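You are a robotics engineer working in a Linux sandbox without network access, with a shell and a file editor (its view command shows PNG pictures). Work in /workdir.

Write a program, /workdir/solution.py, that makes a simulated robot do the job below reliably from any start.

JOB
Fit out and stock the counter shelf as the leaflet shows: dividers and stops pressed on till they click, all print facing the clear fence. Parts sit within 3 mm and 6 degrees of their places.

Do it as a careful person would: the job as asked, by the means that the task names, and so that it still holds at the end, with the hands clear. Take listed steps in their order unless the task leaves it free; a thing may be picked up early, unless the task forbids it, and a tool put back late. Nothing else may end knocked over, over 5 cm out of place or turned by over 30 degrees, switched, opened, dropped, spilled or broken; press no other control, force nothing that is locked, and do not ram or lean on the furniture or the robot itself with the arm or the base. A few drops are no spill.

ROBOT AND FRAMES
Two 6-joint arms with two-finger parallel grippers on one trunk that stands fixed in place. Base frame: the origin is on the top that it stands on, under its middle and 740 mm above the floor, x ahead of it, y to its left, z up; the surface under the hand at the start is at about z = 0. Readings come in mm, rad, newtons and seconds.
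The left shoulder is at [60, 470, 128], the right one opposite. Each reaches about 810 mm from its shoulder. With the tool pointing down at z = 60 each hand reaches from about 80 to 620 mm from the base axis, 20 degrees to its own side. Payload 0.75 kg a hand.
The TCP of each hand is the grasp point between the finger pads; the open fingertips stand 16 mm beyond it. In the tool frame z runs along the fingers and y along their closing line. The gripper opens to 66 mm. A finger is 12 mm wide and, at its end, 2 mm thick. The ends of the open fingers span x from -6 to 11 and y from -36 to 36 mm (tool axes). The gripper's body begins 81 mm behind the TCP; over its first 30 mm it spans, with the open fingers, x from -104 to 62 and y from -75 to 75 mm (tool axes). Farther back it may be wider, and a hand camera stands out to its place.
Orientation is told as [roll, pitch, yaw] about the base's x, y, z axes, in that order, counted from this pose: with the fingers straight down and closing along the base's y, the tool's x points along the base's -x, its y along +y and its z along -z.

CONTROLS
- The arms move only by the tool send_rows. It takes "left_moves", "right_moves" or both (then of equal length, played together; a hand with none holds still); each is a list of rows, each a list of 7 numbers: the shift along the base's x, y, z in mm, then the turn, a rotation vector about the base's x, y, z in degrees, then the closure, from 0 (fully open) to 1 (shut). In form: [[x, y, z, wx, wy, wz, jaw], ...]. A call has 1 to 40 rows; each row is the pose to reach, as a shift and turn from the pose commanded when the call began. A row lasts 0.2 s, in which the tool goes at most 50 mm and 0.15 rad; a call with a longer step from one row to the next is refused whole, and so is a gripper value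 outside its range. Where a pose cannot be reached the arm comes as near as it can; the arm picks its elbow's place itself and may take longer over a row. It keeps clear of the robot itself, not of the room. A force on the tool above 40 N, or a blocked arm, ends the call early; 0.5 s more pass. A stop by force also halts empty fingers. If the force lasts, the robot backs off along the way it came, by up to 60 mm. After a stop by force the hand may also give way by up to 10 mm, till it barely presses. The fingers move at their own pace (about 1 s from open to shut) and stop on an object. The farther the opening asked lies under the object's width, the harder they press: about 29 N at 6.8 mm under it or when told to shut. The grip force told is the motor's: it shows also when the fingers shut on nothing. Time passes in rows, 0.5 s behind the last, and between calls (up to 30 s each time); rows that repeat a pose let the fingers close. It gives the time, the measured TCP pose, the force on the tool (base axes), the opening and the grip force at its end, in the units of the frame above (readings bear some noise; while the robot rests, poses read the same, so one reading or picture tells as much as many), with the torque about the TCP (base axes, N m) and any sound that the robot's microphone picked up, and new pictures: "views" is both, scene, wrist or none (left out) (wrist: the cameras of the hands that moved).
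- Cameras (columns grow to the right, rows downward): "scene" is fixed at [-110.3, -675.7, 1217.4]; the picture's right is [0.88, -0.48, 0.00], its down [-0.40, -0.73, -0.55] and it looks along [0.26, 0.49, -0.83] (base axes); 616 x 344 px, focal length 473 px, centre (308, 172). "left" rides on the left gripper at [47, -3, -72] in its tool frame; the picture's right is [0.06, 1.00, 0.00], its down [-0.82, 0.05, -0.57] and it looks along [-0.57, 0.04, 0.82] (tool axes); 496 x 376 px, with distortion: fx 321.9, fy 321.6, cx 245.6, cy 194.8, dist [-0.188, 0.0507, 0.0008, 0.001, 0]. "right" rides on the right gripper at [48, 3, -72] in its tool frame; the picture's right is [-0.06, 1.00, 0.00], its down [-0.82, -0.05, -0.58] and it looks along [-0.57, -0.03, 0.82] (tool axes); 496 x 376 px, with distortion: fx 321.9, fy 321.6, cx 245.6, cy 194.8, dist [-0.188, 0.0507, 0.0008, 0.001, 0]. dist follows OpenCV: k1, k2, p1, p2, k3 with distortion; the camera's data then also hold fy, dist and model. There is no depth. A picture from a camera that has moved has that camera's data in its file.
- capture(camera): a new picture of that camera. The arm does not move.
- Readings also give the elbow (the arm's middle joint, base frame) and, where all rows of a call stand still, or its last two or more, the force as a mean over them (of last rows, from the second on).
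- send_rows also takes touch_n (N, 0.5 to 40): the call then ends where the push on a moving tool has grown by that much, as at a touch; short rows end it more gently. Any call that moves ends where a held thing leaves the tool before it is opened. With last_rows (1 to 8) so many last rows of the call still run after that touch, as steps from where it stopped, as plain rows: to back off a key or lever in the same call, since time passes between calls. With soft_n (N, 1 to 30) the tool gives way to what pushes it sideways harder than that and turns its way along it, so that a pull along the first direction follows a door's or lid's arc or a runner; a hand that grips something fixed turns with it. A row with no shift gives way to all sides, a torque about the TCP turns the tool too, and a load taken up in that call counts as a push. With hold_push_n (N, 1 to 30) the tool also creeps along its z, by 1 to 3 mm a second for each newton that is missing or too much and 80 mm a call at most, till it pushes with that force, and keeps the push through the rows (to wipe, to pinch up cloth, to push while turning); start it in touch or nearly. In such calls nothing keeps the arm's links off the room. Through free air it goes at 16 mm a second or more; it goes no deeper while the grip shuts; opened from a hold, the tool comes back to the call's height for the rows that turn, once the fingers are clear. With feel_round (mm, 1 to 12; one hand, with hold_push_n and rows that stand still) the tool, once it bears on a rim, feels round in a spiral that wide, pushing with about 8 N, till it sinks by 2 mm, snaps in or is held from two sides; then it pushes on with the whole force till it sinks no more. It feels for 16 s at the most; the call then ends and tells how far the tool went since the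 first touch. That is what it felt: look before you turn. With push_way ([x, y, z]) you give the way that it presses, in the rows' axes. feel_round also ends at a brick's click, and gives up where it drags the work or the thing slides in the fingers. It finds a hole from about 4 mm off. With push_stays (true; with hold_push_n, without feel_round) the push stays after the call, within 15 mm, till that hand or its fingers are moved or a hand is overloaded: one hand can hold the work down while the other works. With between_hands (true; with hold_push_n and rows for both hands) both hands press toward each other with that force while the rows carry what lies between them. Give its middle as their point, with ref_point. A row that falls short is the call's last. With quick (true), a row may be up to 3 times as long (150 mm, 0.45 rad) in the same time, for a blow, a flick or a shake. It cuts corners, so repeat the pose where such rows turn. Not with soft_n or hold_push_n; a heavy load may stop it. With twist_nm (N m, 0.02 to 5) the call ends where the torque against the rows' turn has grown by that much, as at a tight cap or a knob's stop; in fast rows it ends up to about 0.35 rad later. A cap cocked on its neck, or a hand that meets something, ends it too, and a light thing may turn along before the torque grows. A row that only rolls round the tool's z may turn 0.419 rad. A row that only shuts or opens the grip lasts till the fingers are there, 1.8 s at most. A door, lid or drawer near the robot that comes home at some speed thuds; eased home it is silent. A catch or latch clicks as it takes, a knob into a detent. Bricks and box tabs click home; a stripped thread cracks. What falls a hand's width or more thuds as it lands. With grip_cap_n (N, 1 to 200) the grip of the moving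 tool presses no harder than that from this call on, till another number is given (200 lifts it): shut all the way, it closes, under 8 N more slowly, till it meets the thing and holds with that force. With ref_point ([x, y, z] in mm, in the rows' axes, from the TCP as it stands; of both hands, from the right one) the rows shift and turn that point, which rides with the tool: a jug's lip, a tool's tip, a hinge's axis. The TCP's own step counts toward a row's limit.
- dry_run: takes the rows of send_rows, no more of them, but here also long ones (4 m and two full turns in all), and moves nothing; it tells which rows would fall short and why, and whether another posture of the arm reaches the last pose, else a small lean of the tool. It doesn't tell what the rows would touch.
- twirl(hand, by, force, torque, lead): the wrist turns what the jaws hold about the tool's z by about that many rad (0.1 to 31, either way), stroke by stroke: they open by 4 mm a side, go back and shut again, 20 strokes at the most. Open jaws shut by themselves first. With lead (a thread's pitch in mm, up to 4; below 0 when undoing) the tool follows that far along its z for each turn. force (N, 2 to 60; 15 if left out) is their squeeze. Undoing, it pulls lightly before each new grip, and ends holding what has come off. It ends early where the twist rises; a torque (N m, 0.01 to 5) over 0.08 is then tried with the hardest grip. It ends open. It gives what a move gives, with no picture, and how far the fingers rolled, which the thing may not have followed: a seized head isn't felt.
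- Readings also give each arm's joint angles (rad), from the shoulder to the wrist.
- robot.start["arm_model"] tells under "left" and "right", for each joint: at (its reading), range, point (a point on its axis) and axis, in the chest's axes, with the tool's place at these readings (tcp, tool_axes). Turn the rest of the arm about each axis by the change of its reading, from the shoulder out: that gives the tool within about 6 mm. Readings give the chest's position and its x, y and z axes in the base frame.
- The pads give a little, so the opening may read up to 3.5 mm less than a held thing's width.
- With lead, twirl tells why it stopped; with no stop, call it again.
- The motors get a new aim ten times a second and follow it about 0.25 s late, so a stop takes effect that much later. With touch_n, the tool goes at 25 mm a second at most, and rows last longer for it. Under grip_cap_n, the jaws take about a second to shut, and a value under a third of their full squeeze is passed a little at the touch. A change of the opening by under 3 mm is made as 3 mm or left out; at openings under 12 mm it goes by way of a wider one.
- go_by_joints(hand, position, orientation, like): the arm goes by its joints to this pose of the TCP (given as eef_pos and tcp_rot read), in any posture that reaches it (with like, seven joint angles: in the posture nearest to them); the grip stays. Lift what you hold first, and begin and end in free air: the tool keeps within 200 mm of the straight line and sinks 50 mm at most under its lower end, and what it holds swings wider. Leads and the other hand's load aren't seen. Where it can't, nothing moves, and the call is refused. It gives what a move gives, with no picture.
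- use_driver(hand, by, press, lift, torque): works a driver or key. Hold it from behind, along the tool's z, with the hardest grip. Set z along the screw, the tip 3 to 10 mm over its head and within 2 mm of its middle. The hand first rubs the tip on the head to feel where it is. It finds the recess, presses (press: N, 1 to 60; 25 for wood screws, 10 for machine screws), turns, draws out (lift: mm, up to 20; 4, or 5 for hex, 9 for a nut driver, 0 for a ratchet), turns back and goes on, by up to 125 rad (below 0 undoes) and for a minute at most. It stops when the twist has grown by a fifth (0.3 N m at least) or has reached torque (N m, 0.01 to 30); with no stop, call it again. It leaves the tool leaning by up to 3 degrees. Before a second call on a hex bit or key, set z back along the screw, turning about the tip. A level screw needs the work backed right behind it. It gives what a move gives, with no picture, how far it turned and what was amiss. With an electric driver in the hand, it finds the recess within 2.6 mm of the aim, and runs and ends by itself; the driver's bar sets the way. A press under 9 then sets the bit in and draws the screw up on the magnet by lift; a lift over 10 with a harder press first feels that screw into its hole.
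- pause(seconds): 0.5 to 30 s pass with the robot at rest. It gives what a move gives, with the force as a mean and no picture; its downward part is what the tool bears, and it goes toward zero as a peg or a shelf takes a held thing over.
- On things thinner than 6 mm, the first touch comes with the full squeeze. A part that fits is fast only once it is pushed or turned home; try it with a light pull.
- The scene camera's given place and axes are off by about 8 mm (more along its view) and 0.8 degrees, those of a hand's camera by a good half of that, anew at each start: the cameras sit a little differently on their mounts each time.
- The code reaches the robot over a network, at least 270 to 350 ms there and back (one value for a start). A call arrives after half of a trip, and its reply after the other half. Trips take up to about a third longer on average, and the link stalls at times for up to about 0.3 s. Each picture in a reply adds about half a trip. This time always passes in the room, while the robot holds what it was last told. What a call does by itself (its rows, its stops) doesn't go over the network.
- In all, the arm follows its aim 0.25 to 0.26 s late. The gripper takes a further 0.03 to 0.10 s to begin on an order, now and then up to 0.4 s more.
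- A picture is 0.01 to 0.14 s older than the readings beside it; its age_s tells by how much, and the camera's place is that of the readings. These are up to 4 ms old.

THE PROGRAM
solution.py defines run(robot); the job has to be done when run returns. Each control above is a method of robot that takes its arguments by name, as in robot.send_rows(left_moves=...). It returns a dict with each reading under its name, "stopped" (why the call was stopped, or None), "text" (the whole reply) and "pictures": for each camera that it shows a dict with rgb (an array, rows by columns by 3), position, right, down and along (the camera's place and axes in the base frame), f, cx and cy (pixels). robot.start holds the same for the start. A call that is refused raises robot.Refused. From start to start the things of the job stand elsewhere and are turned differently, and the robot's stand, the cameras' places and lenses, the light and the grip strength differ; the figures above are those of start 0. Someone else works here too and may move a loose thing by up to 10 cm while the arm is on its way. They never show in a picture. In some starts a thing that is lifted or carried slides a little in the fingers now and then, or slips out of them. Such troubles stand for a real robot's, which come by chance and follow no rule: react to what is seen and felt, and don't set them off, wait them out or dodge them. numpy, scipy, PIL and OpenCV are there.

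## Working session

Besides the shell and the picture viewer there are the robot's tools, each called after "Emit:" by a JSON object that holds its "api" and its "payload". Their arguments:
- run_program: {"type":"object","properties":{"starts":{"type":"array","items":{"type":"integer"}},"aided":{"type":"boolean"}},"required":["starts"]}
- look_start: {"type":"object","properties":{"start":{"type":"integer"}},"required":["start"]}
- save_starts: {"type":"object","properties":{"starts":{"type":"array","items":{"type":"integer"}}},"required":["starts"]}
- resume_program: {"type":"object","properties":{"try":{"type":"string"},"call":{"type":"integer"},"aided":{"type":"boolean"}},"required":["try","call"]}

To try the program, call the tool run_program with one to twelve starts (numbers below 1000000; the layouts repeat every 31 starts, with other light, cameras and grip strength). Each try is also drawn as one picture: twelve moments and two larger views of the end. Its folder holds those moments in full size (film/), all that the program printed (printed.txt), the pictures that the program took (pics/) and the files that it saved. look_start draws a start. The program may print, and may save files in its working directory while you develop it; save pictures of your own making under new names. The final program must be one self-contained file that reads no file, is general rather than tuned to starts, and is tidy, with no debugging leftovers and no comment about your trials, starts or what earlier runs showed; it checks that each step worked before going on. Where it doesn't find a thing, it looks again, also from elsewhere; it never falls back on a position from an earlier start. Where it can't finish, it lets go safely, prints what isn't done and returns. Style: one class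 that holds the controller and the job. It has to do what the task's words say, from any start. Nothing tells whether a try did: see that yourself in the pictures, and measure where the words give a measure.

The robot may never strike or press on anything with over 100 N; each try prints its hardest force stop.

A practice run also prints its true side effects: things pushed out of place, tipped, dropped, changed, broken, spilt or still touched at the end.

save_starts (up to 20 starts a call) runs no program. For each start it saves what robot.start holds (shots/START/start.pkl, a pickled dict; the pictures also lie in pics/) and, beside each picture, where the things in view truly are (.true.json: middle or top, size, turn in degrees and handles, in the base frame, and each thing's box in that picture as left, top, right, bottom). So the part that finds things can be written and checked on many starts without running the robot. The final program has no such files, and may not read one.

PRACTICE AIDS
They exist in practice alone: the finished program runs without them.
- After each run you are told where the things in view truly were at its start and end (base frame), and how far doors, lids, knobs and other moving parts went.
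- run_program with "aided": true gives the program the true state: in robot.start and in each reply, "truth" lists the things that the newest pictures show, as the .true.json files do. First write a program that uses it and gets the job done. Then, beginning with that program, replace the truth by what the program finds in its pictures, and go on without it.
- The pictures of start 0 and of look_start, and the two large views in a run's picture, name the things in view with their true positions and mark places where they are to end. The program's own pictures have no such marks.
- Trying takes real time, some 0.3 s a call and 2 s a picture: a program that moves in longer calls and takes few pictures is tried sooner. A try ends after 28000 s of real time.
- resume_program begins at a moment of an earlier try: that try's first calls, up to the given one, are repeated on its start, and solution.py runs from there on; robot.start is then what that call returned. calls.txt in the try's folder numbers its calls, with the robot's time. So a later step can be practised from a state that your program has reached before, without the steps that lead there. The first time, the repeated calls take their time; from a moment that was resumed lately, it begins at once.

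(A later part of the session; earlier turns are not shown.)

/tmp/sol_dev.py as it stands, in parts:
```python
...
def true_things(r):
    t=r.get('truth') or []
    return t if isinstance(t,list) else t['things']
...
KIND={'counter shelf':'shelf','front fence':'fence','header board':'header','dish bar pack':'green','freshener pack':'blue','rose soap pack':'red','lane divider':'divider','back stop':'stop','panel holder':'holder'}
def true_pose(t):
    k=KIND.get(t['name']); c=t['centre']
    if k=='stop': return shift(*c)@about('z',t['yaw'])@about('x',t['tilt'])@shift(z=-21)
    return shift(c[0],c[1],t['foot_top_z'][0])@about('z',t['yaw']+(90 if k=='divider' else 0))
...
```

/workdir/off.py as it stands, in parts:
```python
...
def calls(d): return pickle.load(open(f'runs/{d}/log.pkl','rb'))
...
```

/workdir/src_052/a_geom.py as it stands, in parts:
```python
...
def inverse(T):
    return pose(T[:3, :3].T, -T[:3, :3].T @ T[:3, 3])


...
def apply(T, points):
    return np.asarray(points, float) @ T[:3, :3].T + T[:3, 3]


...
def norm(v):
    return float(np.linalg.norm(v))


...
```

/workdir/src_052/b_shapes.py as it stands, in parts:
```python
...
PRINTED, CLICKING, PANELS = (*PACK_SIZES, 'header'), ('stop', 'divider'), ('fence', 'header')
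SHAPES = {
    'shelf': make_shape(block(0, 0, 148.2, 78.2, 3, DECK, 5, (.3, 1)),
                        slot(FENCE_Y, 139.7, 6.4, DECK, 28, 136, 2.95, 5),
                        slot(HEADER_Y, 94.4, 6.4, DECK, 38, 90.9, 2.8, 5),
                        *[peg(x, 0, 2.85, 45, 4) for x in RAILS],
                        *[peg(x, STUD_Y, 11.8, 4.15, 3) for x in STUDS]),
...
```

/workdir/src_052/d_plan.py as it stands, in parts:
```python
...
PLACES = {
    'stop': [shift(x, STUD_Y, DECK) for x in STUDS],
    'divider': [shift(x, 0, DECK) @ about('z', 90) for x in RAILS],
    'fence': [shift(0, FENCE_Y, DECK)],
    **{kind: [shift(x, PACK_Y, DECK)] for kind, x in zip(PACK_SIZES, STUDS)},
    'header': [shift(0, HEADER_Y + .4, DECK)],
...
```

```bash
cd /workdir; sed -n 243,290p src/f_job.py; cat src/c_wsearch.py
```

```text
            if not self.send(hand, [q + hand.lead + push @ jacobian_at(hand.arm, q, TIP)[:3] / 1000 / STIFFNESS] * 2):
                break
            last, gone = gone, (self.pose_of(hand) - start)[:3, 3] @ unit(way)
            force += .4 * (5 - (gone - last))
            if gone > norm(way) - 5 or force > 33:
                break
        self.shelf.pose = shift(*gone * unit(way)) @ self.shelf.pose
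        self.let_go(hand, UP * RISE)
        self.expect(self.capture(hand), self.shelf)

    def look_at_load(self, hand, views):
        """Corrects the pose of what the hand holds by these views, the first of which is its own."""
        thing = hand.held
        require(self.grips(hand), f'the {thing.kind} has left the fingers')
        for scale, tries in ((.25, 4), (1, 12), (3, 40))[len(views) > 1:]:
            if self.refit(views, thing, IN_HAND * (scale, 1, scale, 1, scale, 1), tries):
                break
        hand.grasp = held_grasp(hand.grasp, thing.pose)

    def hand_over(self, giver, hold):
        thing, taker, grasp = giver.held, hold.hand, hold.grasp
        meeting = next(self.meetings(thing, Record(hand=giver, grasp=giver.grasp), hold), None)
        require(meeting is not None, f'the hands cannot meet at the {thing.kind}')
        self.approach(giver, meeting @ giver.grasp.pose, 0)
        self.look_at_load(giver, [self.capture(giver)])
        self.look_at_panel(giver)
        self.set_opening(taker, grasp.opening)
        spread = PANEL_EDGE_ON if thing.kind in PANELS else IN_OTHER_HAND
        for move, back in ((self.travel, 1.5 * RISE), (self.glide, .8 * RISE)):
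            require(move(taker, self.pose_of(thing) @ grasp.pose @ shift(z=-back)), f'no path to the held {thing.kind}')
            require(self.refit([self.capture(taker)], thing, spread, 14), f'the held {thing.kind} is not seen')
        self.carry(taker, thing, self.close_on(taker, thing, grasp))
        self.let_go(giver, -RISE * self.pose_of(giver)[:3, 2])
        self.park(giver)

    def set_down(self, hand, spot):
        thing = hand.held
        self.approach(hand, spot @ inverse(thing.pose), RISE)
        self.look_at_load(hand, [self.capture(hand)])
        for height in (6, -2):
            self.glide(hand, shift(z=height) @ spot @ inverse(thing.pose), 8)
        self.put(thing, shift(*(self.pose_of(thing) - spot)[:2, 3]) @ spot, None)
        self.let_go(hand, UP * RISE)
        self.setbacks.append(self.attempt)

    # ------------------------------------------------------------ fitting

    def over(self, hand, seat, height):


# ---------------------------------------------------------------- colours and plans
# A tint is (red over green, blue over green, lightness), each as a logarithm and relative to the table.

COLOURS = {
    'shelf': ((-.25, .065, -2.2), (.0, .25, .15)),
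    'holder': ((.09, -.42, -.9), (.3, -.07, .2)),
    'stop': ((.32, -2.5, -1.4), (1.0, -.2, .3)),
    'green': ((-1.5, -1.3, -1.1), (-.25, -.2, .3)),
    'blue': ((-.9, .28, -1.5), (-.05, 1.2, .3)),
    'red': ((.42, -.06, -1.6), (2.2, .45, .3)),
    'fence': ((-.3, -.09, -1.0), (-.045, .05, .45)),
    'band': ((-.15, -3.0, -1.4), (.15, -.7, .2)),
    'table': ((-.03, -.035, -.5), (.03, .02, .25)),
    'paper': ((-.02, .0, .06), (.08, .09, .9)),
}
WORK_AREA = (-70, -720), (720, 620)


def log_tints(rgb):
    red, green, blue = np.moveaxis(np.log(rgb.astype(np.float32) + 8), -1, 0)
    return np.stack([red - green, blue - green, (red + green + blue) / 3], -1)


def table_tint(views):
    """The commonest tint of the table's top in these views."""
    cells = plan_cells((100, -500), (500, 500), 0, 15).reshape(-1, 3)
    tints = np.vstack([log_tints(sample(cv2.blur(view.rgb, (5, 5)), project(view, cells)[0]))[in_sight(view, cells)]
                       for view in views])
    tint = np.median(tints, 0)
    for width in (2, 1, 1):
        tint = np.median(tints[(np.abs(tints - tint) < width * np.array([.025, .025, .3])).all(1)], 0)
    return tint


@remembered
def tints(view):
    return log_tints(cv2.GaussianBlur(view.rgb.astype(np.float32), (0, 0), .9)) - view.hand.table


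def coloured(view, colour, pixels=None):
    """One where the picture, or each of these pixels of it, has the colour, else zero."""
    (low, high), found = COLOURS[colour], tints(view) if pixels is None else sample(tints(view), pixels)
    return ((found > low) & (found < high)).all(-1).astype(np.float32)


def bright_lines(view):
    """How far each pixel stands out as part of a thin, pale line."""
    light = cv2.GaussianBlur(log_tints(view.rgb)[..., 2], (0, 0), .7)
    ridge = cv2.morphologyEx(light, cv2.MORPH_TOPHAT, cv2.getStructuringElement(cv2.MORPH_ELLIPSE, (9, 9)))
    pale = (np.abs(tints(view)[..., :2] - (0, .03)) < .06).all(2) & (tints(view)[..., 2] > -.1)
    return cv2.dilate(np.clip(ridge / .12, 0, 1) * pale, np.ones((2, 2))).astype(np.float32)


def plan_cells(low, high, z, size):
    x, y = np.meshgrid(np.arange(low[0], high[0], size), np.arange(low[1], high[1], size))
    return np.stack([x, y, np.full_like(x, z)], -1).astype(float)


def plan_of(views, images, cells):
    """The mean of the images over a level grid of cells, and by how much the views see each cell."""
    total, seen = np.zeros((2, *cells.shape[:2]), np.float32)
    for view, image in zip(views, images):
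        distance = np.linalg.norm(cells - view.pose[:3, 3], axis=2)
        weight = in_sight(view, cells) * np.minimum(1, (450 / distance) ** 4)
        total += weight * sample(image, project(view, cells)[0])
        seen += weight
    return total / (seen + 1e-6), seen


def best_places(plan, cells, template, angles, count):
    """The poses, with their scores, at which a template of rectangles (x0, y0, x1, y1, weight) fits best."""
    size = cells[0, 1, 0] - cells[0, 0, 0]
    reach = int(1.42 * np.abs(np.array(template)[:, :4]).max() / size) + 1
    x, y = np.meshgrid(*[np.arange(-reach, reach + 1) * size] * 2)
    scores, apart = [], np.maximum(1.9 * np.array(template[0][2:4]), 14)
    for angle in np.radians(angles):
        u, v = x * np.cos(angle) + y * np.sin(angle), y * np.cos(angle) - x * np.sin(angle)
        kernel = np.zeros_like(u)
        for x0, y0, x1, y1, weight in template:
            inside = (np.clip(np.minimum(u - x0, x1 - u) / size + .5, 0, 1)
                      * np.clip(np.minimum(v - y0, y1 - v) / size + .5, 0, 1))
            kernel += weight * inside / inside.sum()
        scores.append(cv2.filter2D(plan, -1, kernel, borderType=cv2.BORDER_CONSTANT))
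    best, which, places = np.max(scores, 0), np.argmax(scores, 0), []
    for _ in range(count):
        k = np.unravel_index(best.argmax(), best.shape)
        places.append((float(best[k]), on_table(*cells[k][:2], angles[which[k]])))
        best[(np.abs(apply(inverse(places[-1][1]), cells)[..., :2]) < apart).all(2)] = -1
    return places


def outlined(a, b, rim):
    """A template for a rectangle with half sides a and b that stands out from a rim round it."""
    share = a * b / ((a + rim) * (b + rim) - a * b)
    return [(-a, -b, a, b, 1 + share), (-a - rim, -b - rim, a + rim, b + rim, -1 - share)]


def search_plan(colour, height, cell, template, step, least, poses):
    return Record(colour=colour, height=height, cell=cell, template=template, angles=np.arange(0, 180, step),
                  least=least, poses=poses)


EITHER_WAY = [np.eye(4), about('z', 180)]
SEARCHES = {
    'shelf': search_plan('shelf', DECK, 6, outlined(148, 78, 25), 5, .08, EITHER_WAY),
    'holder': search_plan('holder', 12, 4, outlined(145, 37, 15), 3, .25, EITHER_WAY),
    'divider': search_plan(None, 55, 2, [(-46, -1.5, 46, 1.5, 1.5), (-62, -7, 62, 7, -1.5)], 2, .2, [np.eye(4)]),
    'stop': search_plan('stop', 8, 3, outlined(17, 20, 8), 15, .3,
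                        [about('z', degrees) @ lying('stop') for degrees in range(0, 360, 30)]),
    **{kind: search_plan(kind, c, 3, outlined(a / 2, b / 2, 10), 6, .25,
                         [about('z', degrees) for degrees in (0, 90, 45, -45)])
       for kind, (a, b, c) in PACK_SIZES.items()},
}
RESTING = (8, 8, 1.5, .01, .01, .15)


def likely_places(kind, views, count):
    """Poses on the table where the views' colours suggest a thing of this kind."""
    spec = SEARCHES[kind]
    cells = plan_cells(*WORK_AREA, spec.height, spec.cell)
    plan, seen = plan_of(views, [coloured(v, spec.colour) if spec.colour else bright_lines(v) for v in views], cells)
    places = best_places(plan * (seen > .03), cells, spec.template, spec.angles, count)
    return [(score, place) for score, place in places if score > spec.least]


def view_worth(view, shape, T, blockers):
    """How much of the shape the view shows, and from how near."""
    return len(visible_samples(view, shape, T, blockers)) / norm(view.pose[:3, 3] - T[:3, 3])


def apart(view, others):
    """How far the view lies from the nearest of the others, up to a distance that makes it a new one."""
    return min([norm(view.pose[:3, 3] - other.pose[:3, 3]) for other in others if other] + [200])


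def best_views(views, shape, T, blockers, count):
    worth = [view_worth(view, shape, T, blockers) for view in views]
    return [views[k] for k in np.argsort(worth)[::-1][:count] if worth[k] > .3 * max(worth)]


def search(kind, shape, views, count, blockers):
    """Fits of the things of this kind on the table, the best first."""
    fits = []
    for likeness, place in likely_places(kind, views, count):
        poses = [place @ T for T in SEARCHES[kind].poses]
        near = best_views(views, shape, poses[0], blockers, 4)
        fit = max((fit_shape(near, shape, T, place, RESTING, (7, 4, 2), blockers) for T in poses),
                  key=lambda fit: fit.score)
        fit.likeness = likeness
        if all(norm(fit.pose[:3, 3] - other.pose[:3, 3]) > 15 for other in fits):
            fits.append(fit)
    return sorted(fits, key=lambda fit: -fit.score * fit.likeness)


def face_points(view, kind, T, side, blockers):
    """The points that the view shows of a thing's front (side -1) or back (side 1), where print may lie."""
    a, b, top = SHAPES[kind].high
    low, high = (top - 42, top - 14) if kind == 'header' else (12, top - 12)
    points = apply(T, np.random.default_rng(0).uniform((11 - a, 0, low), (a - 11, 0, high), (60, 3)) + (0, side * b, 0))
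    way = view.pose[:3, 3] - points.mean(0)
    facing = side * T[:3, 1] @ way > .2 * norm(way) and norm(way) < 650
    return points[facing & in_sight(view, points) & ~hidden(view.pose[:3, 3], points, blockers + view.others, 2.0)]


def print_evidence(views, kind, T, blockers):
    """Above zero if the print lies on the front at this pose, below if on the back; near zero if unseen."""
    evidence = 0.0
    for side in (-1, 1):
        found = [tint for view in views if len(points := face_points(view, kind, T, side, blockers))
                 for tint in sample(tints(view), project(view, points)[0])]
        if len(found) > 15:
            printed = (np.abs(np.array(found)[:, :2] - (0, .02)).max(1) > .12).mean()
            evidence += -side * (printed - .5) * min(len(found), 120) / 60
    return evidence


def upright_evidence(views, kind, T, blockers):
    """Above zero if a pack is the right way up at this pose: both its faces bear their boldest mark low down."""
    a, b, top = SHAPES[kind].high
    evidence = [0.0]
    for view in views:
        eye = view.pose[:3, 3]
        side = np.sign((eye - T[:3, 3]) @ T[:3, 1])
        points = apply(T, list(itertools.product([3 - a, *np.linspace(-9, 9, 13), a - 3], [side * b],
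                                                 np.add.outer([.3 * top, .7 * top], np.linspace(-5, 5, 8)).ravel())))
        if (in_sight(view, points) & ~hidden(eye, points, blockers + view.others)).all():
            light = sample(tints(view), project(view, points)[0])[:, 2].reshape(-1, 2, 8).mean(2)
            low, high = np.abs(light[1:-1].mean(0) - light[[0, -1]].mean(0))
            evidence.append(low - high)
    return max(evidence, key=abs)


def find_leaflets(views):
    """Solids for the leaflets, which lean back from the edge where the table's colour ends."""
    cells = plan_cells((330, -700), (720, 900), 0, 5)
    paper, table = [plan_of(views, [coloured(v, colour) for v in views], cells)[0] for colour in ('paper', 'table')]
    template = [(-210, 5, 210, 70, 1.3), (-210, -35, 210, -5, -.7), (-240, 0, -212, 30, -.1), (212, 0, 240, 30, -.1)]
    places = best_places(paper * (1 - table) - .5 * table, cells, template, np.arange(-120, -59, 2), 2)
    return [solid(place @ about('x', -28), (-218, -3, 0), (218, 90, 303)) for score, place in places if score > .45]


def find_racks(views):
    """Solids for the broad wooden racks in which the tiles of another kit stand."""
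    cells = plan_cells((60, -720), (660, 820), 8, 4)
    wood = plan_of(views, [coloured(view, 'holder') for view in views], cells)[0]
    places = best_places(wood, cells, outlined(100, 55, 15), np.arange(0, 180, 5), 2)
    return [solid(place, (-98, -52, 0), (98, 52, 63)) for score, place in places if score > .48]


def bare_table(views, cells):
    """How surely each cell shows the bare table."""
    return plan_of(views, [coloured(view, 'table') for view in views], cells)[0]
```

```bash
cd /workdir; cat src/d_plan.py; cat acc.py; cat dig.sh; cat mk.sh
```

```text
# ---------------------------------------------------------------- grasps

# Where each part belongs, in the shelf's frame and in the leaflet's order.
PLACES = {
    'stop': [shift(x, STUD_Y, DECK) for x in STUDS],
    'divider': [shift(x, 0, DECK) @ about('z', 90) for x in RAILS],
    'fence': [shift(0, FENCE_Y, DECK)],
    **{kind: [shift(x, PACK_Y, DECK)] for kind, x in zip(PACK_SIZES, STUDS)},
    'header': [shift(0, HEADER_Y + .4, DECK)],
}
RACKED = {'fence': shift(0, -HOLDER_SLOTS, HOLDER_FLOOR), 'header': shift(0, HOLDER_SLOTS, HOLDER_FLOOR)}
STEPS = [('stop',), ('divider',), ('fence',), tuple(PACK_SIZES), ('header',)]

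# The grip (N) for the packs: two hands together must not crush one.
GRIPS = {'green': 25, 'blue': 15, 'red': 25}

# For a part that stands: the fingertips' height on it and their places along it, the tool's greatest lean,
# the play on each side as they come down, and the heights over its seat at which it arrives and enters its place.
HOLDS = {
    'stop': Record(height=22, along=(0,), lean=30, play=9, hover=40, entry=8),
    'divider': Record(height=35, along=(0, 38), lean=45, play=9, hover=40, entry=8),
    'fence': Record(height=23.5, along=(0, 30, 55, 65, 75, 85, 95, 105), lean=40, play=6, hover=65, entry=10),
    'header': Record(height=112, along=(0, 20, 40, 60), lean=35, play=10, hover=45, entry=20),
    'green': Record(height=47, along=(0, 12, 25), lean=60, play=10.5, hover=70, entry=11),
    'blue': Record(height=68, along=(0, 8), lean=60, play=10.5, hover=70, entry=11),
    'red': Record(height=54, along=(0, 10, 18), lean=60, play=10.5, hover=70, entry=11),
}
# The tries to enter a panel: the end that goes in first, and how far to its side it is aimed.
PANEL_TRIES = [(0, 0), (1, 0), (-1, 0), (1, 1.6), (-1, -1.6), (0, 0)]
RISE = 40.0
RELEASE = 10.0
DETOUR = 8.0
HARD = 24.0
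DOUBT = 5.0
PATIENCE = 12
SHELF_LEEWAY = 45.0
SPARE_TRAVEL = np.array([.008, .05, .03, .05, .04, .1])
MEETING_TRAVEL = np.array([.1, .1, .1, .1, .1, .35])


def make_grasp(tips, lean, width, play, cost, rest=np.eye(4)):
    """A grasp on a part in this rest. The fingertips lie at the pose tips over the table and close along its y."""
    tips = inverse(rest) @ tips
    return Record(pose=tips @ about('y', lean) @ DOWN @ shift(*-TIP), tips=tips[:3, 3], width=width, rest=rest,
                  opening=min(width + 2 * play, FULL_OPENING), cost=cost + (lean / 15) ** 2, square=True)


def by_cost(options):
    return sorted(options, key=lambda option: option.cost)


def standing_grasps(kind):
    hold, (a, b, _) = HOLDS[kind], SHAPES[kind].high
    places, leans = {side * x for x in hold.along for side in (1, -1)}, range(-hold.lean, hold.lean + 1, 5)
    ways = [(yaw, 2 * b if kind in PACK_SIZES else 3.5) for yaw in (0, 180)]
    grasps = [make_grasp(about('z', yaw) @ shift(x, 0, hold.height), lean, width, hold.play, (3 * x / a) ** 2)
              for (yaw, width), x, lean in itertools.product(ways, places, leans)]
    return by_cost(grasp for grasp in grasps if clearance(grasp.pose @ GRIPPER_BODY, SHAPES[kind].solids) > 8)


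def pinches(rest, points, yaw, width, heights, slants=(0,), most=40):
    """Grasps with the fingertips low at these points of a thing in this rest, which close across the yaw."""
    return by_cost(make_grasp(shift(*apply(rest, point)[:2], height + 5.5 * np.sin(np.radians(abs(lean))))
                              @ about('z', yaw) @ about('x', slant) @ way, lean, width, 9,
                              ((slant - slants[0]) / 5) ** 2 + height - heights[0] + abs(point[0]) / 40, rest)
                   for point, height, slant, way, lean
                   in itertools.product(points, heights, slants, EITHER_WAY, range(-most, most + 1, 5)))


def fallen_grasps(kind):
    """For each way in which a part can lie and yet be taken up: its grasps."""
    if kind not in PACK_SIZES:
        rest = lying(kind)
        return {'stop': [pinches(rest, [(0, 0, 7)], 90, 32, (3.5, 8), (0, 5, -5, 10, -10))],
                'divider': [pinches(rest, [(x, 4, 5.4) for x in (0, 32, -32)], 0, 10.8, (9.5,), (7, 0), 30)],
                'fence': [pinches(rest, [(x, 0, 17) for x in (0, 40, -40, 80, -80)], 0, 34, (.5,), most=20)],
                'header': []}[kind]
    (a, b, c), middle = PACK_SIZES[kind], [SHAPES[kind].middle]
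    ways = [('y', 90, 0, b, a), ('y', -90, 0, b, a), ('x', 180, 0, b, c), ('x', 90, 90, a, b), ('x', -90, 90, a, b)]
    return [pinches(lying(kind, axis, degrees), middle, yaw, width, (top - 24, top - 16), (0, 8, -8))
            for axis, degrees, yaw, width, top in ways if width < FULL_OPENING - 10]


STANDING_GRASPS = {kind: standing_grasps(kind) for kind in HOLDS}
ALL_GRASPS = {kind: [STANDING_GRASPS[kind], *fallen_grasps(kind)] for kind in HOLDS}
ALL_GRASPS['shelf'] = [pinches(np.eye(4), [(x, 0, 0) for x in RAILS], 90, 5.5, (DECK + 3,), most=25)]


def stands(T):
    return T[2, 2] > .7


def grasps_at(kind, T):
    """The grasps for a thing that stands or lies about like this."""
    return next((grasps for grasps in ALL_GRASPS[kind] if grasps[0].rest[2, :3] @ T[2, :3] > .7), [])


def skewed_grasps(kind, T):
    """Grasps that are turned about the upright against the part's faces: good enough to move it."""
    grasps = []
    for grasp, skew in itertools.product(grasps_at(kind, T), (10, -10, 20, -20, 30, -30)):
        skewed = twisted(shift(*grasp.tips), np.r_[NOWHERE, T[2, :3] * np.radians(skew)], grasp.pose)
        opening = min(grasp.opening + abs(skew), FULL_OPENING)
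        if clearance(skewed @ gripper_solids(opening), SHAPES[kind].solids) > 2:
            grasps.append(Record(**{**vars(grasp), 'pose': skewed, 'opening': opening, 'square': False,
                                    'cost': grasp.cost + (skew / 7) ** 2}))
    return by_cost(grasps)


def fit_to_insert(kind, grasp):
    """A part that has to click is pushed home only by a grasp over its middle."""
    return grasp.square and stands(grasp.rest) and (kind not in CLICKING or abs(grasp.tips[0]) < 10)


def held_grasp(grasp, in_hand):
    """The grasp as it has turned out, given the part's pose in the hand."""
    return Record(**{**vars(grasp), 'pose': inverse(in_hand), 'tips': apply(inverse(in_hand), TIP), 'cost': 0.0})


def drawn_up(T, height):
    """The tool's pose, raised as steeply as the faces between its fingers allow."""
    return shift(*height * unit(UP - T[2, 1] * T[:3, 1])) @ T


def has_travel(arm, q, spare):
    """Whether each joint can still turn this far either way."""
    return (np.minimum(q - arm.limits[:, 0], arm.limits[:, 1] - q) >= spare).all()


def reaching_joints(arm, T, opening, solids, rise=RISE, room=2.5):
    """The joint angles at this pose if the tool can come straight down to it from that much higher, else None."""
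    q = natural_joints(arm, T)
    if q is None or not has_travel(arm, q, SPARE_TRAVEL):
        return None
    lifts, fingers = np.array([drawn_up(T, z) for z in (0, rise / 2, rise)])[:, None], finger_solids(opening)
    body = arm_room(arm, GRIPPER_BODY, q, solids)
    free = (body.gap > 2 * room and body.height > 15 and clearance(lifts @ GRIPPER_BODY, solids) > 2 * room
            and lowest(T @ fingers) > -2.5 and clearance(lifts @ fingers, solids) > room)
    return q if free and solve_joints(arm, drawn_up(T, rise), q) is not None else None


def cramped(arm, q):
    """Whether the gripper comes so near the robot's body that the robot may refuse the posture."""
    return q[2] > TIGHT_FOLD or clearance(forward(arm, q)[0] @ gripper_solids(FULL_OPENING), TRUNK) < 20


def strain(q):
    """The cost of working near the end of the shoulder's swing."""
    return max(0, (q[0] - WIDEST_SWING + .045) / .01) ** 2


def pinched(in_hand, grasp):
    """The part's pose in the hand once the shut fingers have squared and centred it."""
    way = in_hand[:3, :3] @ np.round(grasp.pose[:3, 1])
    tips = apply(in_hand, grasp.tips)
    return rigid(shift(tips[0], 0, tips[2]) @ pose(turn(np.cross(way, (0, 1, 0)))) @ shift(*-tips) @ in_hand)


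def can_share(giver, taker):
    """Whether both grippers find room on the part."""
    if clearance(giver.grasp.pose @ GRIPPER_BODY, taker.grasp.pose @ GRIPPER_BODY) < 20:
        return False
    coming = [taker.grasp.pose @ shift(z=-back) @ gripper_solids(taker.grasp.opening) for back in (0, RISE)]
    return clearance(coming, giver.grasp.pose @ gripper_solids(giver.grasp.width + RELEASE)) > 5


def meeting_poses(kind, giver, taker, solids):
    """Poses in the air at which a part can pass from one hold (hand and grasp) to the other."""
    holds = (giver, taker)
    tips = (giver.grasp.tips + taker.grasp.tips) / 2
    wrists = [apply(hold.grasp.pose, (0, 0, -200)) - tips for hold in holds]
    across = unit(wrists[0] - wrists[1]) * SIDE[giver.hand.name]
    ahead = unit(np.cross(across, wrists[0] + wrists[1]))
    upright = inverse(pose(np.c_[ahead, across, np.cross(ahead, across)], tips))
    for (x, y, z), yaw, pitch in MEETINGS:
        T = shift(x, y, z) @ about('z', yaw) @ about('y', pitch) @ upright
        if lowest(solids_of(kind, T)) < FLOOR + 12 or clearance(solids_of(kind, T), solids) < 40:
            continue
        postures = [natural_joints(hold.hand.arm, T @ hold.grasp.pose) for hold in holds]
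        if all(q is not None and abs(q[3]) < 1.35 and has_travel(hold.hand.arm, q, MEETING_TRAVEL)
               and solve_joints(hold.hand.arm, T @ hold.grasp.pose @ shift(z=-2 * RISE), q) is not None
               and (room := arm_room(hold.hand.arm, gripper_solids(hold.grasp.opening), q, solids)).gap > 40
               and room.height > FLOOR for hold, q in zip(holds, postures)):
            yield T


MEETINGS = [((x, y, z), yaw, pitch) for z in (140, 190, 240, 290) for yaw in (0, 25, -25) for pitch in (0, -20)
            for x in (300, 370, 230) for y in (0, 60, -60)]


# ---------------------------------------------------------------- where to look from

SURVEY = [(240, -30, 0), (450, -8, 0), (450, 22, 0), (240, 25, 0), (320, -15, -150), (330, 40, -70), (450, 48, 0),
          (460, 66, -70), (460, 72, 0), (430, 72, 85), (320, 50, 150), (240, 72, 35), (260, 62, 0)]
SECOND_SURVEY = [(340, -40, 50), (440, 5, 60), (340, 10, 0), (440, 35, -50), (440, 40, 130), (340, 55, 20),
                 (450, 70, 150), (340, 72, -110), (220, 45, 100), (220, 0, -90)]
SHELF_VIEWS = [(0, 42, 400), (35, 55, 330), (70, 65, 300), (130, 75, 290), (0, 70, 290), (-30, 50, 330),
               (-70, 60, 320), (-130, 75, 290)]
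OUTLOOKS = list(itertools.product(range(0, 360, 20), ((70, 240), (50, 230), (32, 230), (60, 320), (40, 310), (25, 320),
                                                      (50, 420), (32, 420))))
ROUGH_VIEW = np.array([12, 12, 10, .045, .045, .05])
TRUE_VIEW = np.array([2.5, 2.5, 2.5, .008, .008, .008])
IN_HAND = np.array([4, .4, 4, .012, .08, .012])
IN_OTHER_HAND = np.array([5, 5, 5, .05, .05, .05])
PANEL_IN_HAND = np.array([10, .6, 5, .02, .12, .012])
PANEL_EDGE_ON = np.array([1, 5, 1, .05, .01, .05])
ON_TABLE = np.array([7, 7, 2, .01, .01, .08])
ON_SHELF = np.array([2.5, 2.5, .5, .01, .01, .04])
NEAR_GUESS = np.array([3, 3, 3, .03, .03, .03])
LEAST_SCORE = .4
FINE = np.array([.5, .5, 1.5, .012, .012, .006])
FAIR = np.array([1.5, 1.5, 1.5, .03, .03, .025])
STANDING = np.array([.7, .7, 1.7, .03, .03, .015])
FREE = (50, 50, 50, .3, .3, .3)
WIDE = (24, 12, 6, 3, 2)


def spread_at(kind, T):
    """How far a thing at this pose may be from it: one that isn't flat on the table may also slant otherwise."""
    flat = max(abs(rest[2, :3] @ T[2, :3]) for rest in RESTS[kind]) > .9993 and lowest(solids_of(kind, T)) < 6
    return ON_TABLE if flat else ASKEW


def spun(kind, T, axis, degrees):
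    """A box's pose after a turn about one of its own axes, with its bottom as high as before."""
    after = T @ shift(*SHAPES[kind].middle) @ about(axis, degrees) @ shift(*-SHAPES[kind].middle)
    return shift(z=lowest(solids_of(kind, T)) - lowest(solids_of(kind, after))) @ after


def nearest_alike(kind, T, before):
    """Of the poses at which a thing looks as at T, the one that can be grasped and is turned least from before."""
    poses = [T, *[spun(kind, T, axis, 180) for axis in 'xyz' if kind in (*PACK_SIZES, *PANELS)]]
    return max(poses, key=lambda each: np.trace(each[:3, :3].T @ before[:3, :3])
               + 5 * (kind in PLACES and bool(grasps_at(kind, each))))


def look_alikes(kind, T):
    """The poses, a quarter turn from T, at which a pack has nearly the same outline."""
    sizes = PACK_SIZES.get(kind, ())
    return [spun(kind, T, axis, 90) for k, axis in enumerate('xyz') if sizes and abs(sizes[k - 1] - sizes[k - 2]) < 8]


def tipped(kind, seat, end, inset):
    """A panel's seat, tipped so that the corner at this end (1 or -1; 0 for none) is lowest and inset in its slot."""
    half = SHAPES[kind].high[0]
    return seat @ shift(end * (half - inset)) @ pose(turn((0, 5 * end / half, 0))) @ shift(-end * half)


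def make_way(thing, cost=np.inf, first=None, last=None, spot=None):
    """How a thing is moved: from the first hold to the last, which may be the other hand's, or to a spot."""
    return Record(thing=thing, cost=cost, first=first, last=last, spot=spot)


def cheapest(options):
    return min(options, key=lambda option: option.cost, default=make_way(None))


def make_thing(kind, base=None, T=np.eye(4)):
    """A thing whose pose is given on its base: a hand, another thing, or None for the table."""
    return Record(kind=kind, base=base, pose=T, lost=base is None, print_known=kind not in PRINTED, home=False,
                  trail=[], searches=0)
import sys,glob
from off import *
np.set_printoptions(precision=1)
errs=[]
for d in sorted(sum([glob.glob(f'runs/{a}*') for a in sys.argv[1:]],[])):
    try: C=calls(d[5:])
    except Exception: continue
    last={}
    for n,k,r in C:
        for t in true_things(r): last[t['name']]=t
    if 'counter shelf' not in last: continue
    S=true_pose(last['counter shelf']); out=[]
    for name,kind in KIND.items():
        if kind in PRINTED or kind=='fence':
            t=last[name]; e=apply(inverse(S),t['centre'])-apply(PLACES[kind][0],SHAPES[kind].middle); y=(t['yaw']-last['counter shelf']['yaw']+90)%180-90
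            out.append(f'{kind} {e[:2]} {y:.1f}'); errs.append((kind,*e,y))
    print(d[5:],' | '.join(out))
for kind in (*PRINTED,'fence'):
    e=np.array([x[1:] for x in errs if x[0]==kind and abs(x[3])<5]); print(kind,len(e),'mean',e.mean(0),'sd',e.std(0),'max',np.linalg.norm(e[:,:2],axis=1).max().round(1))
#!/bin/bash
# dig.sh RUN : digest
for d in /workdir/runs/$1*; do echo "## $(basename $d): $(grep -E '^plan' $d/say.txt | sed -E 's/plan\(([a-z]{2})[a-z]*\) -> way\(([0-9]+)\.[0-9] (.).*(meet|spot).*/\1:\3\2\4/; s/plan\(([a-z]{2})[a-z]*\) -> way\(([0-9]+)\.[0-9] (.).*/\1:\3\2/; s/meet/H/; s/spot/S/' | tr '\n' ' ')"
grep -E "TROUBLE|FAILED|END|Error|-> False|send .* False|hunt|DROP|pop" $d/say.txt | grep -v "search_again" | sed 's/^ *//; s/  */ /g; s/; the commanded pose is now the measured one//; s/np.float64//g; s/\.0,/,/g; s/\.0]/]/g' | cut -c1-${3:-150} | uniq | head -${2:-25}; done
#!/bin/bash
# mk.sh [RESUME tuple] [ONLY tuple]
cd /workdir; echo "RESUME=${1:-None}; ONLY=${2:-None}" > dev/opt.py; python3 build.py dev/log.py dev/opt.py dev/main.py $3
```

```bash
cd /workdir; sed -n 205,246p src/f_job.py; cat off.py | head -80; cat src/d_paths.py
```

```text
        self.set_opening(hand, hand.grasp.width + RELEASE if hand.grasp.square else hand.grasp.opening)
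        self.glide(hand, shift(*way) @ self.pose_of(hand))

    def approach(self, hand, goal, height):
        """Begins an attempt at this tool pose: the other hand makes room, and this one comes to that height over it."""
        self.attempt = hand, goal
        self.park(self.other(hand))
        require(self.travel(hand, drawn_up(goal, height)), f'the {hand.name} hand has not got through')

    def take_hold(self, hand, thing, grasp):
        """Comes over the thing, looks at it from there till two looks agree, and grasps it."""
        self.approach(hand, self.pose_of(thing) @ grasp.pose, RISE)
        self.set_opening(hand, grasp.opening)
        self.expect(self.capture(hand), thing)
        for _ in range(3):
            goal = self.pose_of(thing) @ grasp.pose
            require(self.glide(hand, drawn_up(goal, .7 * RISE)), f'the {thing.kind} is out of reach')
            self.settle(hand, drawn_up(goal, .7 * RISE), within=FAIR)
            self.expect(self.capture(hand), thing)
            if norm(apply(self.pose_of(thing) @ grasp.pose, TIP) - apply(goal, TIP)) < 4:
                return self.close_on(hand, thing, grasp)
        self.lose(thing)
        raise RuntimeError(f'the looks at the {thing.kind} disagree')

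    def pick_up(self, hand, thing, grasp):
        thing.trail = [self.pose_of(thing)]
        self.carry(hand, thing, self.take_hold(hand, thing, grasp))
        require(self.glide(hand, shift(z=RISE) @ self.pose_of(hand), 8) and self.grips(hand),
                f'the {thing.kind} was not lifted')

    def slide_shelf(self, hand, grasp, spot):
        """Draws the shelf toward the spot by a rail, harder till it moves, and bears some of its weight meanwhile."""
        self.take_hold(hand, self.shelf, grasp)
        self.unslid.append(self.shelf.pose)
        start, way, gone, force = self.pose_of(hand), (spot - self.shelf.pose)[:3, 3] * (1, 1, 0), 0.0, 10
        for _ in range(30):
            q = nearest_joints(hand.arm, shift(*gone * unit(way)) @ start, hand.q, np.inf)
            push = force * unit(way) + 7 * UP
            if not self.send(hand, [q + hand.lead + push @ jacobian_at(hand.arm, q, TIP)[:3] / 1000 / STIFFNESS] * 2):
                break
            last, gone = gone, (self.pose_of(hand) - start)[:3, 3] @ unit(way)
            force += .4 * (5 - (gone - last))
exec(open('data.py').read())
exec(open('dev/log.py').read()); RESUME=ONLY=None; exec(open('dev/main.py').read())
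def calls(d): return pickle.load(open(f'runs/{d}/log.pkl','rb'))
def view_of(j,C,n,base=0):
    """the view with picture number n; j's readings are set to that moment"""
    k=base
    for name,kw,r in C[1:]:
        if name=='send_rows': j.read(r)
        if name=='capture':
            k+=1
            if k==n:
                j.robot=Replay(None); j.robot.next=r; v=ShelfFitter.capture(j,j.hands[kw['camera']=='right']); v.n=n; v.truth=true_things(r); return v
def crop(v,items,centre,r=45,s=6):
    im=cv2.resize(v.rgb[...,::-1],None,fx=s,fy=s,interpolation=cv2.INTER_CUBIC)
    for sh,T,bl in items:
        for p in project(v,apply(T,sh.points[visible_samples(v,sh,T,bl)]))[0]: cv2.circle(im,tuple(np.round((p+.5)*s-.5).astype(int).tolist()),1,(0,255,255),-1)
    c=project(v,np.array(centre,float))[0]; x,y=np.clip(c-r,0,(496-2*r,376-2*r)).astype(int)
    return im[y*s:(y+2*r)*s,x*s:(x+2*r)*s]
class Dry:
    Refused=KeyError
    def dry_run(s,**k): return {'text':'ok'}
def at(d,n):
    j=restore('runs/'+d,n,None); j.robot=Dry(); return j


# ---------------------------------------------------------------- paths

TRUNK = [solid(np.eye(4), (-250, -36, 0), (24, 36, 800)),
         *[solid(about('z', degrees), (-r, -.42 * r, 0), (r, .42 * r, top))
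           for r, top in ((51, 48), (38, 115)) for degrees in (0, 45, 90, 135)]]
UNSEEN_TABLE = [solid(np.eye(4), (-100, -900, 0), (900, 900, 150)), solid(np.eye(4), (480, -900, 0), (900, 900, 265))]
SIGHT = 20.0
FLOOR = 88.0


def tool_pose(position, yaw, pitch=0.0):
    return shift(*position) @ about('z', yaw) @ about('y', pitch) @ DOWN


def looking_pose(hand, target, distance, azimuth, elevation):
    """The tool's pose that shows the target in the free part of the hand's picture."""
    T = tool_pose(target, azimuth, elevation + SIGHT - 90)
    return T @ shift(*(-hand.camera[:3, 3] - distance * about('y', -SIGHT)[:3, 2]))


def spaced(arm, waypoints, pace):
    """Joint angles along the waypoints, about pace mm apart."""
    dense = [waypoints[0]]
    for a, b in zip(waypoints, waypoints[1:]):
        dense += list(np.linspace(a, b, 2 + int(np.abs(b - a).max() / .1))[1:])
    poses = [forward(arm, q)[0] for q in dense]
    steps = [difference(b, a) for a, b in zip(poses, poses[1:])]
    lengths = np.cumsum([0] + [max(norm(d[:3]), 330 * norm(d[3:]), 1e-6) for d in steps])
    marks = np.linspace(0, lengths[-1], 2 + int(lengths[-1] / pace))[1:]
    return np.array([np.interp(marks, lengths, joint) for joint in np.array(dense).T]).T


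def rows_to(arm, start, aims, jaw):
    """The rows that lead from one set of joint angles to each of the others."""
    steps = [difference(forward(arm, aim)[0], forward(arm, start)[0]) for aim in aims]
    return [[*map(float, np.r_[step[:3], np.degrees(step[3:])]), jaw] for step in steps]


def nearest_joints(arm, T, q, slack):
    """Joint angles near q that bring the tool to T or, at the end of its reach, within the slack of it; else None."""
    exact = solve_joints(arm, T, q)
    if exact is not None:
        return exact
    near = least_squares(lambda x: difference(T, forward(arm, x)[0]) * POSE_WEIGHTS, np.clip(q, *arm.limits.T),
                         bounds=arm.limits.T, max_nfev=20)
    return near.x if norm(near.fun) < slack else None


def straight_line(arm, q, goal):
    """Joint angles that lead the tool straight to the goal, or None."""
    start = forward(arm, q)[0]
    way, line = difference(goal, start), []
    for part in np.linspace(0, 1, 2 + int(max(norm(way[:3]), 200 * norm(way[3:])) / 15))[1:]:
        q = nearest_joints(arm, moved(start, way * part), q, 5)
        if q is None:
            return None
        line.append(q)
    return line


def hand_solids(hand):
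    """The gripper and what it holds, in the tool's frame."""
    held = solids_of(hand.held.kind, hand.held.pose) if hand.held else []
    return np.array([*gripper_solids(hand.opening), *held])


def link_solid(a, b, radius):
    way = (b - a) / norm(b - a)
    side = np.cross(way, (0, 0, 1) if abs(way[2]) < .9 else (1, 0, 0))
    side /= norm(side)
    return solid(pose(np.c_[way, side, np.cross(way, side)], a), (-radius,) * 3, (norm(b - a) + radius, radius, radius))


def arm_solids(arm, q, opening):
    T, _, points = forward(arm, q)
    corners = [points[1] * (1, 1, 0), *points[1:5]]
    return [*T @ gripper_solids(opening), *[link_solid(a, b, 42) for a, b in zip(corners, corners[1:])]]


def arm_room(arm, carried, q, solids):
    """The tool's pose, and how far the forearm and what it carries are from the solids and from the table."""
    T, _, joints = forward(arm, q)
    moving = np.array([*T @ carried, link_solid(joints[2], joints[4], 36)])
    return Record(pose=T, gap=clearance(moving, solids), height=lowest(moving))


def raised(arm, q, height, pull):
    """The posture with the wrist that much higher and nearer its shoulder, or None."""
    T, _, joints = forward(arm, q)
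    out = (joints[4] - joints[1]) * (1, 1, 0)
    return solve_joints(arm, shift(*(UP * height - pull * out / norm(out))) @ T, q)


def grow_route(arm, outs, ins, free):
    """Lengthens the ways out of the start and out of the goal by random steps till two of them join; or None."""
    trees, fold = (outs, ins), max(TIGHT_FOLD, outs[0][0][2], ins[0][0][2])
    for count in range(1600):
        near, far = trees[count % 2], trees[1 - count % 2]
        way = near[int(len(near) * CHANCE.random() ** .5)]
        q = np.clip(way[-1] + CHANCE.normal(size=6) * CHANCE.choice([.05, .12, .3]), *arm.limits.T)
        if q[2] <= fold and abs(q[3]) < 1.5 and free(way[-1], q):
            near.append([*way, q])
            if free(q, far[-1][-1]):
                route = [*outs[-1], *ins[-1][::-1]]
                for k in range(len(route) - 2, 0, -1):
                    if free(route[k - 1], route[k + 1]):
                        del route[k]
                return route[1:]
    return None


def find_route(arm, carried, start, goal, solids, floor, margin=30.0):
    """Waypoints in joint angles from start to goal that keep the margin and the floor, as far as the two ends allow."""
    solids = np.array(solids)
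    ends = [arm_room(arm, carried, q, solids) for q in (start, goal)]

    def free(a, b):
        for q in spaced(arm, [a, b], 20):
            room, gap, height = arm_room(arm, carried, q, solids), margin, floor
            for end in ends:
                way = difference(room.pose, end.pose)
                gap = min(gap, min(end.gap, .75 * end.gap) - 1.5 + .1 * norm(way[:3]))
                height = min(height, end.height - 3 + 2 * max(0, norm(way[:2]) + 100 * norm(way[3:]) - 15))
            if room.gap < gap or room.height < height:
                return False
        return True

    def exits(q):
        lifted = [raised(arm, q, height, pull) for height, pull in
                  ((50, 0), (100, 0), (60, 40), (150, 0), (130, 70), (200, 130), (120, 170), (0, 110), (260, 220))]
        backed = solve_joints(arm, forward(arm, q)[0] @ shift(z=-90), q)
        return [q] + [end for end in (*lifted[:2], backed, *lifted[2:]) if end is not None and free(q, end)]

    if free(start, goal):
        return [goal]
    outs, ins = exits(start), exits(goal)
    pairs = sorted(itertools.product(enumerate(outs), enumerate(ins)), key=lambda pair: pair[0][0] + pair[1][0])
    for (_, a), (_, b) in pairs:
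        if free(a, b):
            return [a, b, goal]
    for (_, a), (_, b) in pairs[::3]:
        folded = [np.r_[q[0], -.45, 1.6, 0, 1.9, q[5]] for q in (a, b)]
        if free(a, folded[0]) and free(*folded) and free(folded[1], b):
            return [a, *folded, b, goal]
    return grow_route(arm, [[start, q] for q in outs], [[goal, q] for q in ins], free)


# ---------------------------------------------------------------- calibration

def corrected_arm(hand, errors):
    """The arm up to the true fingers, given the errors of its six joints and of its camera's mount."""
    mount = hand.camera @ from_twist(errors[6:]) @ inverse(hand.camera)
    return Record(**{**vars(hand.model), 'zero': hand.model.zero - errors[:6],
                     'tool': hand.model.tool @ mount})


ERROR_SPREAD = np.array([.03, .015, .015, .05, .05, .05, 4, 4, 6, .006, .006, .006])
SIGHTING_SPREAD = np.array([.6, .6, .6, .002, .002, .002])


def make_sighting(view, fit):
    """The shelf as the camera sees it, and the weights for a misfit, taken in the shelf's frame."""
    camera = inverse(fit.pose) @ view.pose
    R = camera[:3, :3]
    carry = np.block([[R, np.cross(camera[:3, 3], R.T).T], [np.zeros((3, 3)), R]]) * SIGHTING_SPREAD
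    covariance = np.linalg.inv(fit.information) + carry @ carry.T
    return Record(hand=view.hand, q=view.q, shelf=inverse(camera), weights=np.linalg.inv(np.linalg.cholesky(covariance)))


def fit_errors(hands, sightings, shelf):
    """The errors of each arm and the shelf's pose that explain the sightings, and each one's misfit."""
    def misfits(x):
        arms = {hand.name: corrected_arm(hand, errors * ERROR_SPREAD) for hand, errors in zip(hands, x[3:].reshape(-1, 12))}
        T = on_table(*x[:3])
        return np.array([s.weights @ twist_in(T, forward(arms[s.hand.name], s.q)[0] @ s.hand.camera @ s.shelf, T)
                         for s in sightings])

    def residuals(x):
        rows = misfits(x)
        squares = (rows ** 2).sum(1, keepdims=True) / 30 + 1e-9
        return np.r_[(rows * np.sqrt(np.log1p(squares) / squares)).ravel(), x[3:]]

    x = np.concatenate([[*shelf[:2, 3], heading(shelf)], *[hand.errors / ERROR_SPREAD for hand in hands]])
    x = least_squares(lambda x: np.r_[misfits(x).ravel(), x[3:]], x, loss='soft_l1', f_scale=3, max_nfev=15).x
    x = least_squares(residuals, x, max_nfev=15).x
    return x[3:].reshape(-1, 12) * ERROR_SPREAD, on_table(*x[:3]), np.linalg.norm(misfits(x), axis=1)
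```

```bash
cd /workdir; python3 - <<'E'
import sys,glob
from off import *
# check for silent reversals in all full runs
for d in sorted(glob.glob('runs/04[0-9]*')+glob.glob('runs/05*')):
    try: C=calls(d[5:])
    except Exception as e: continue
    last={}
    for n,k,r in C:
        for t in true_things(r): last[t['name']]=t
    if 'counter shelf' not in last: continue
    bad=[]
    for name,kind in KIND.items():
        if kind in PRINTED and name in last:
            y=(last[name]['yaw']-last['counter shelf']['yaw']+180)%360-180
            S=true_pose(last['counter shelf'])
            e=apply(inverse(S),last[name]['centre'])-apply(PLACES[kind][0],SHAPES[kind].middle)
            if abs(y)>20 and np.linalg.norm(e)<10: bad.append((kind,round(y)))
    if bad: print(d,bad)
E
```

```text
runs/053_start130 [('blue', -180)]
```

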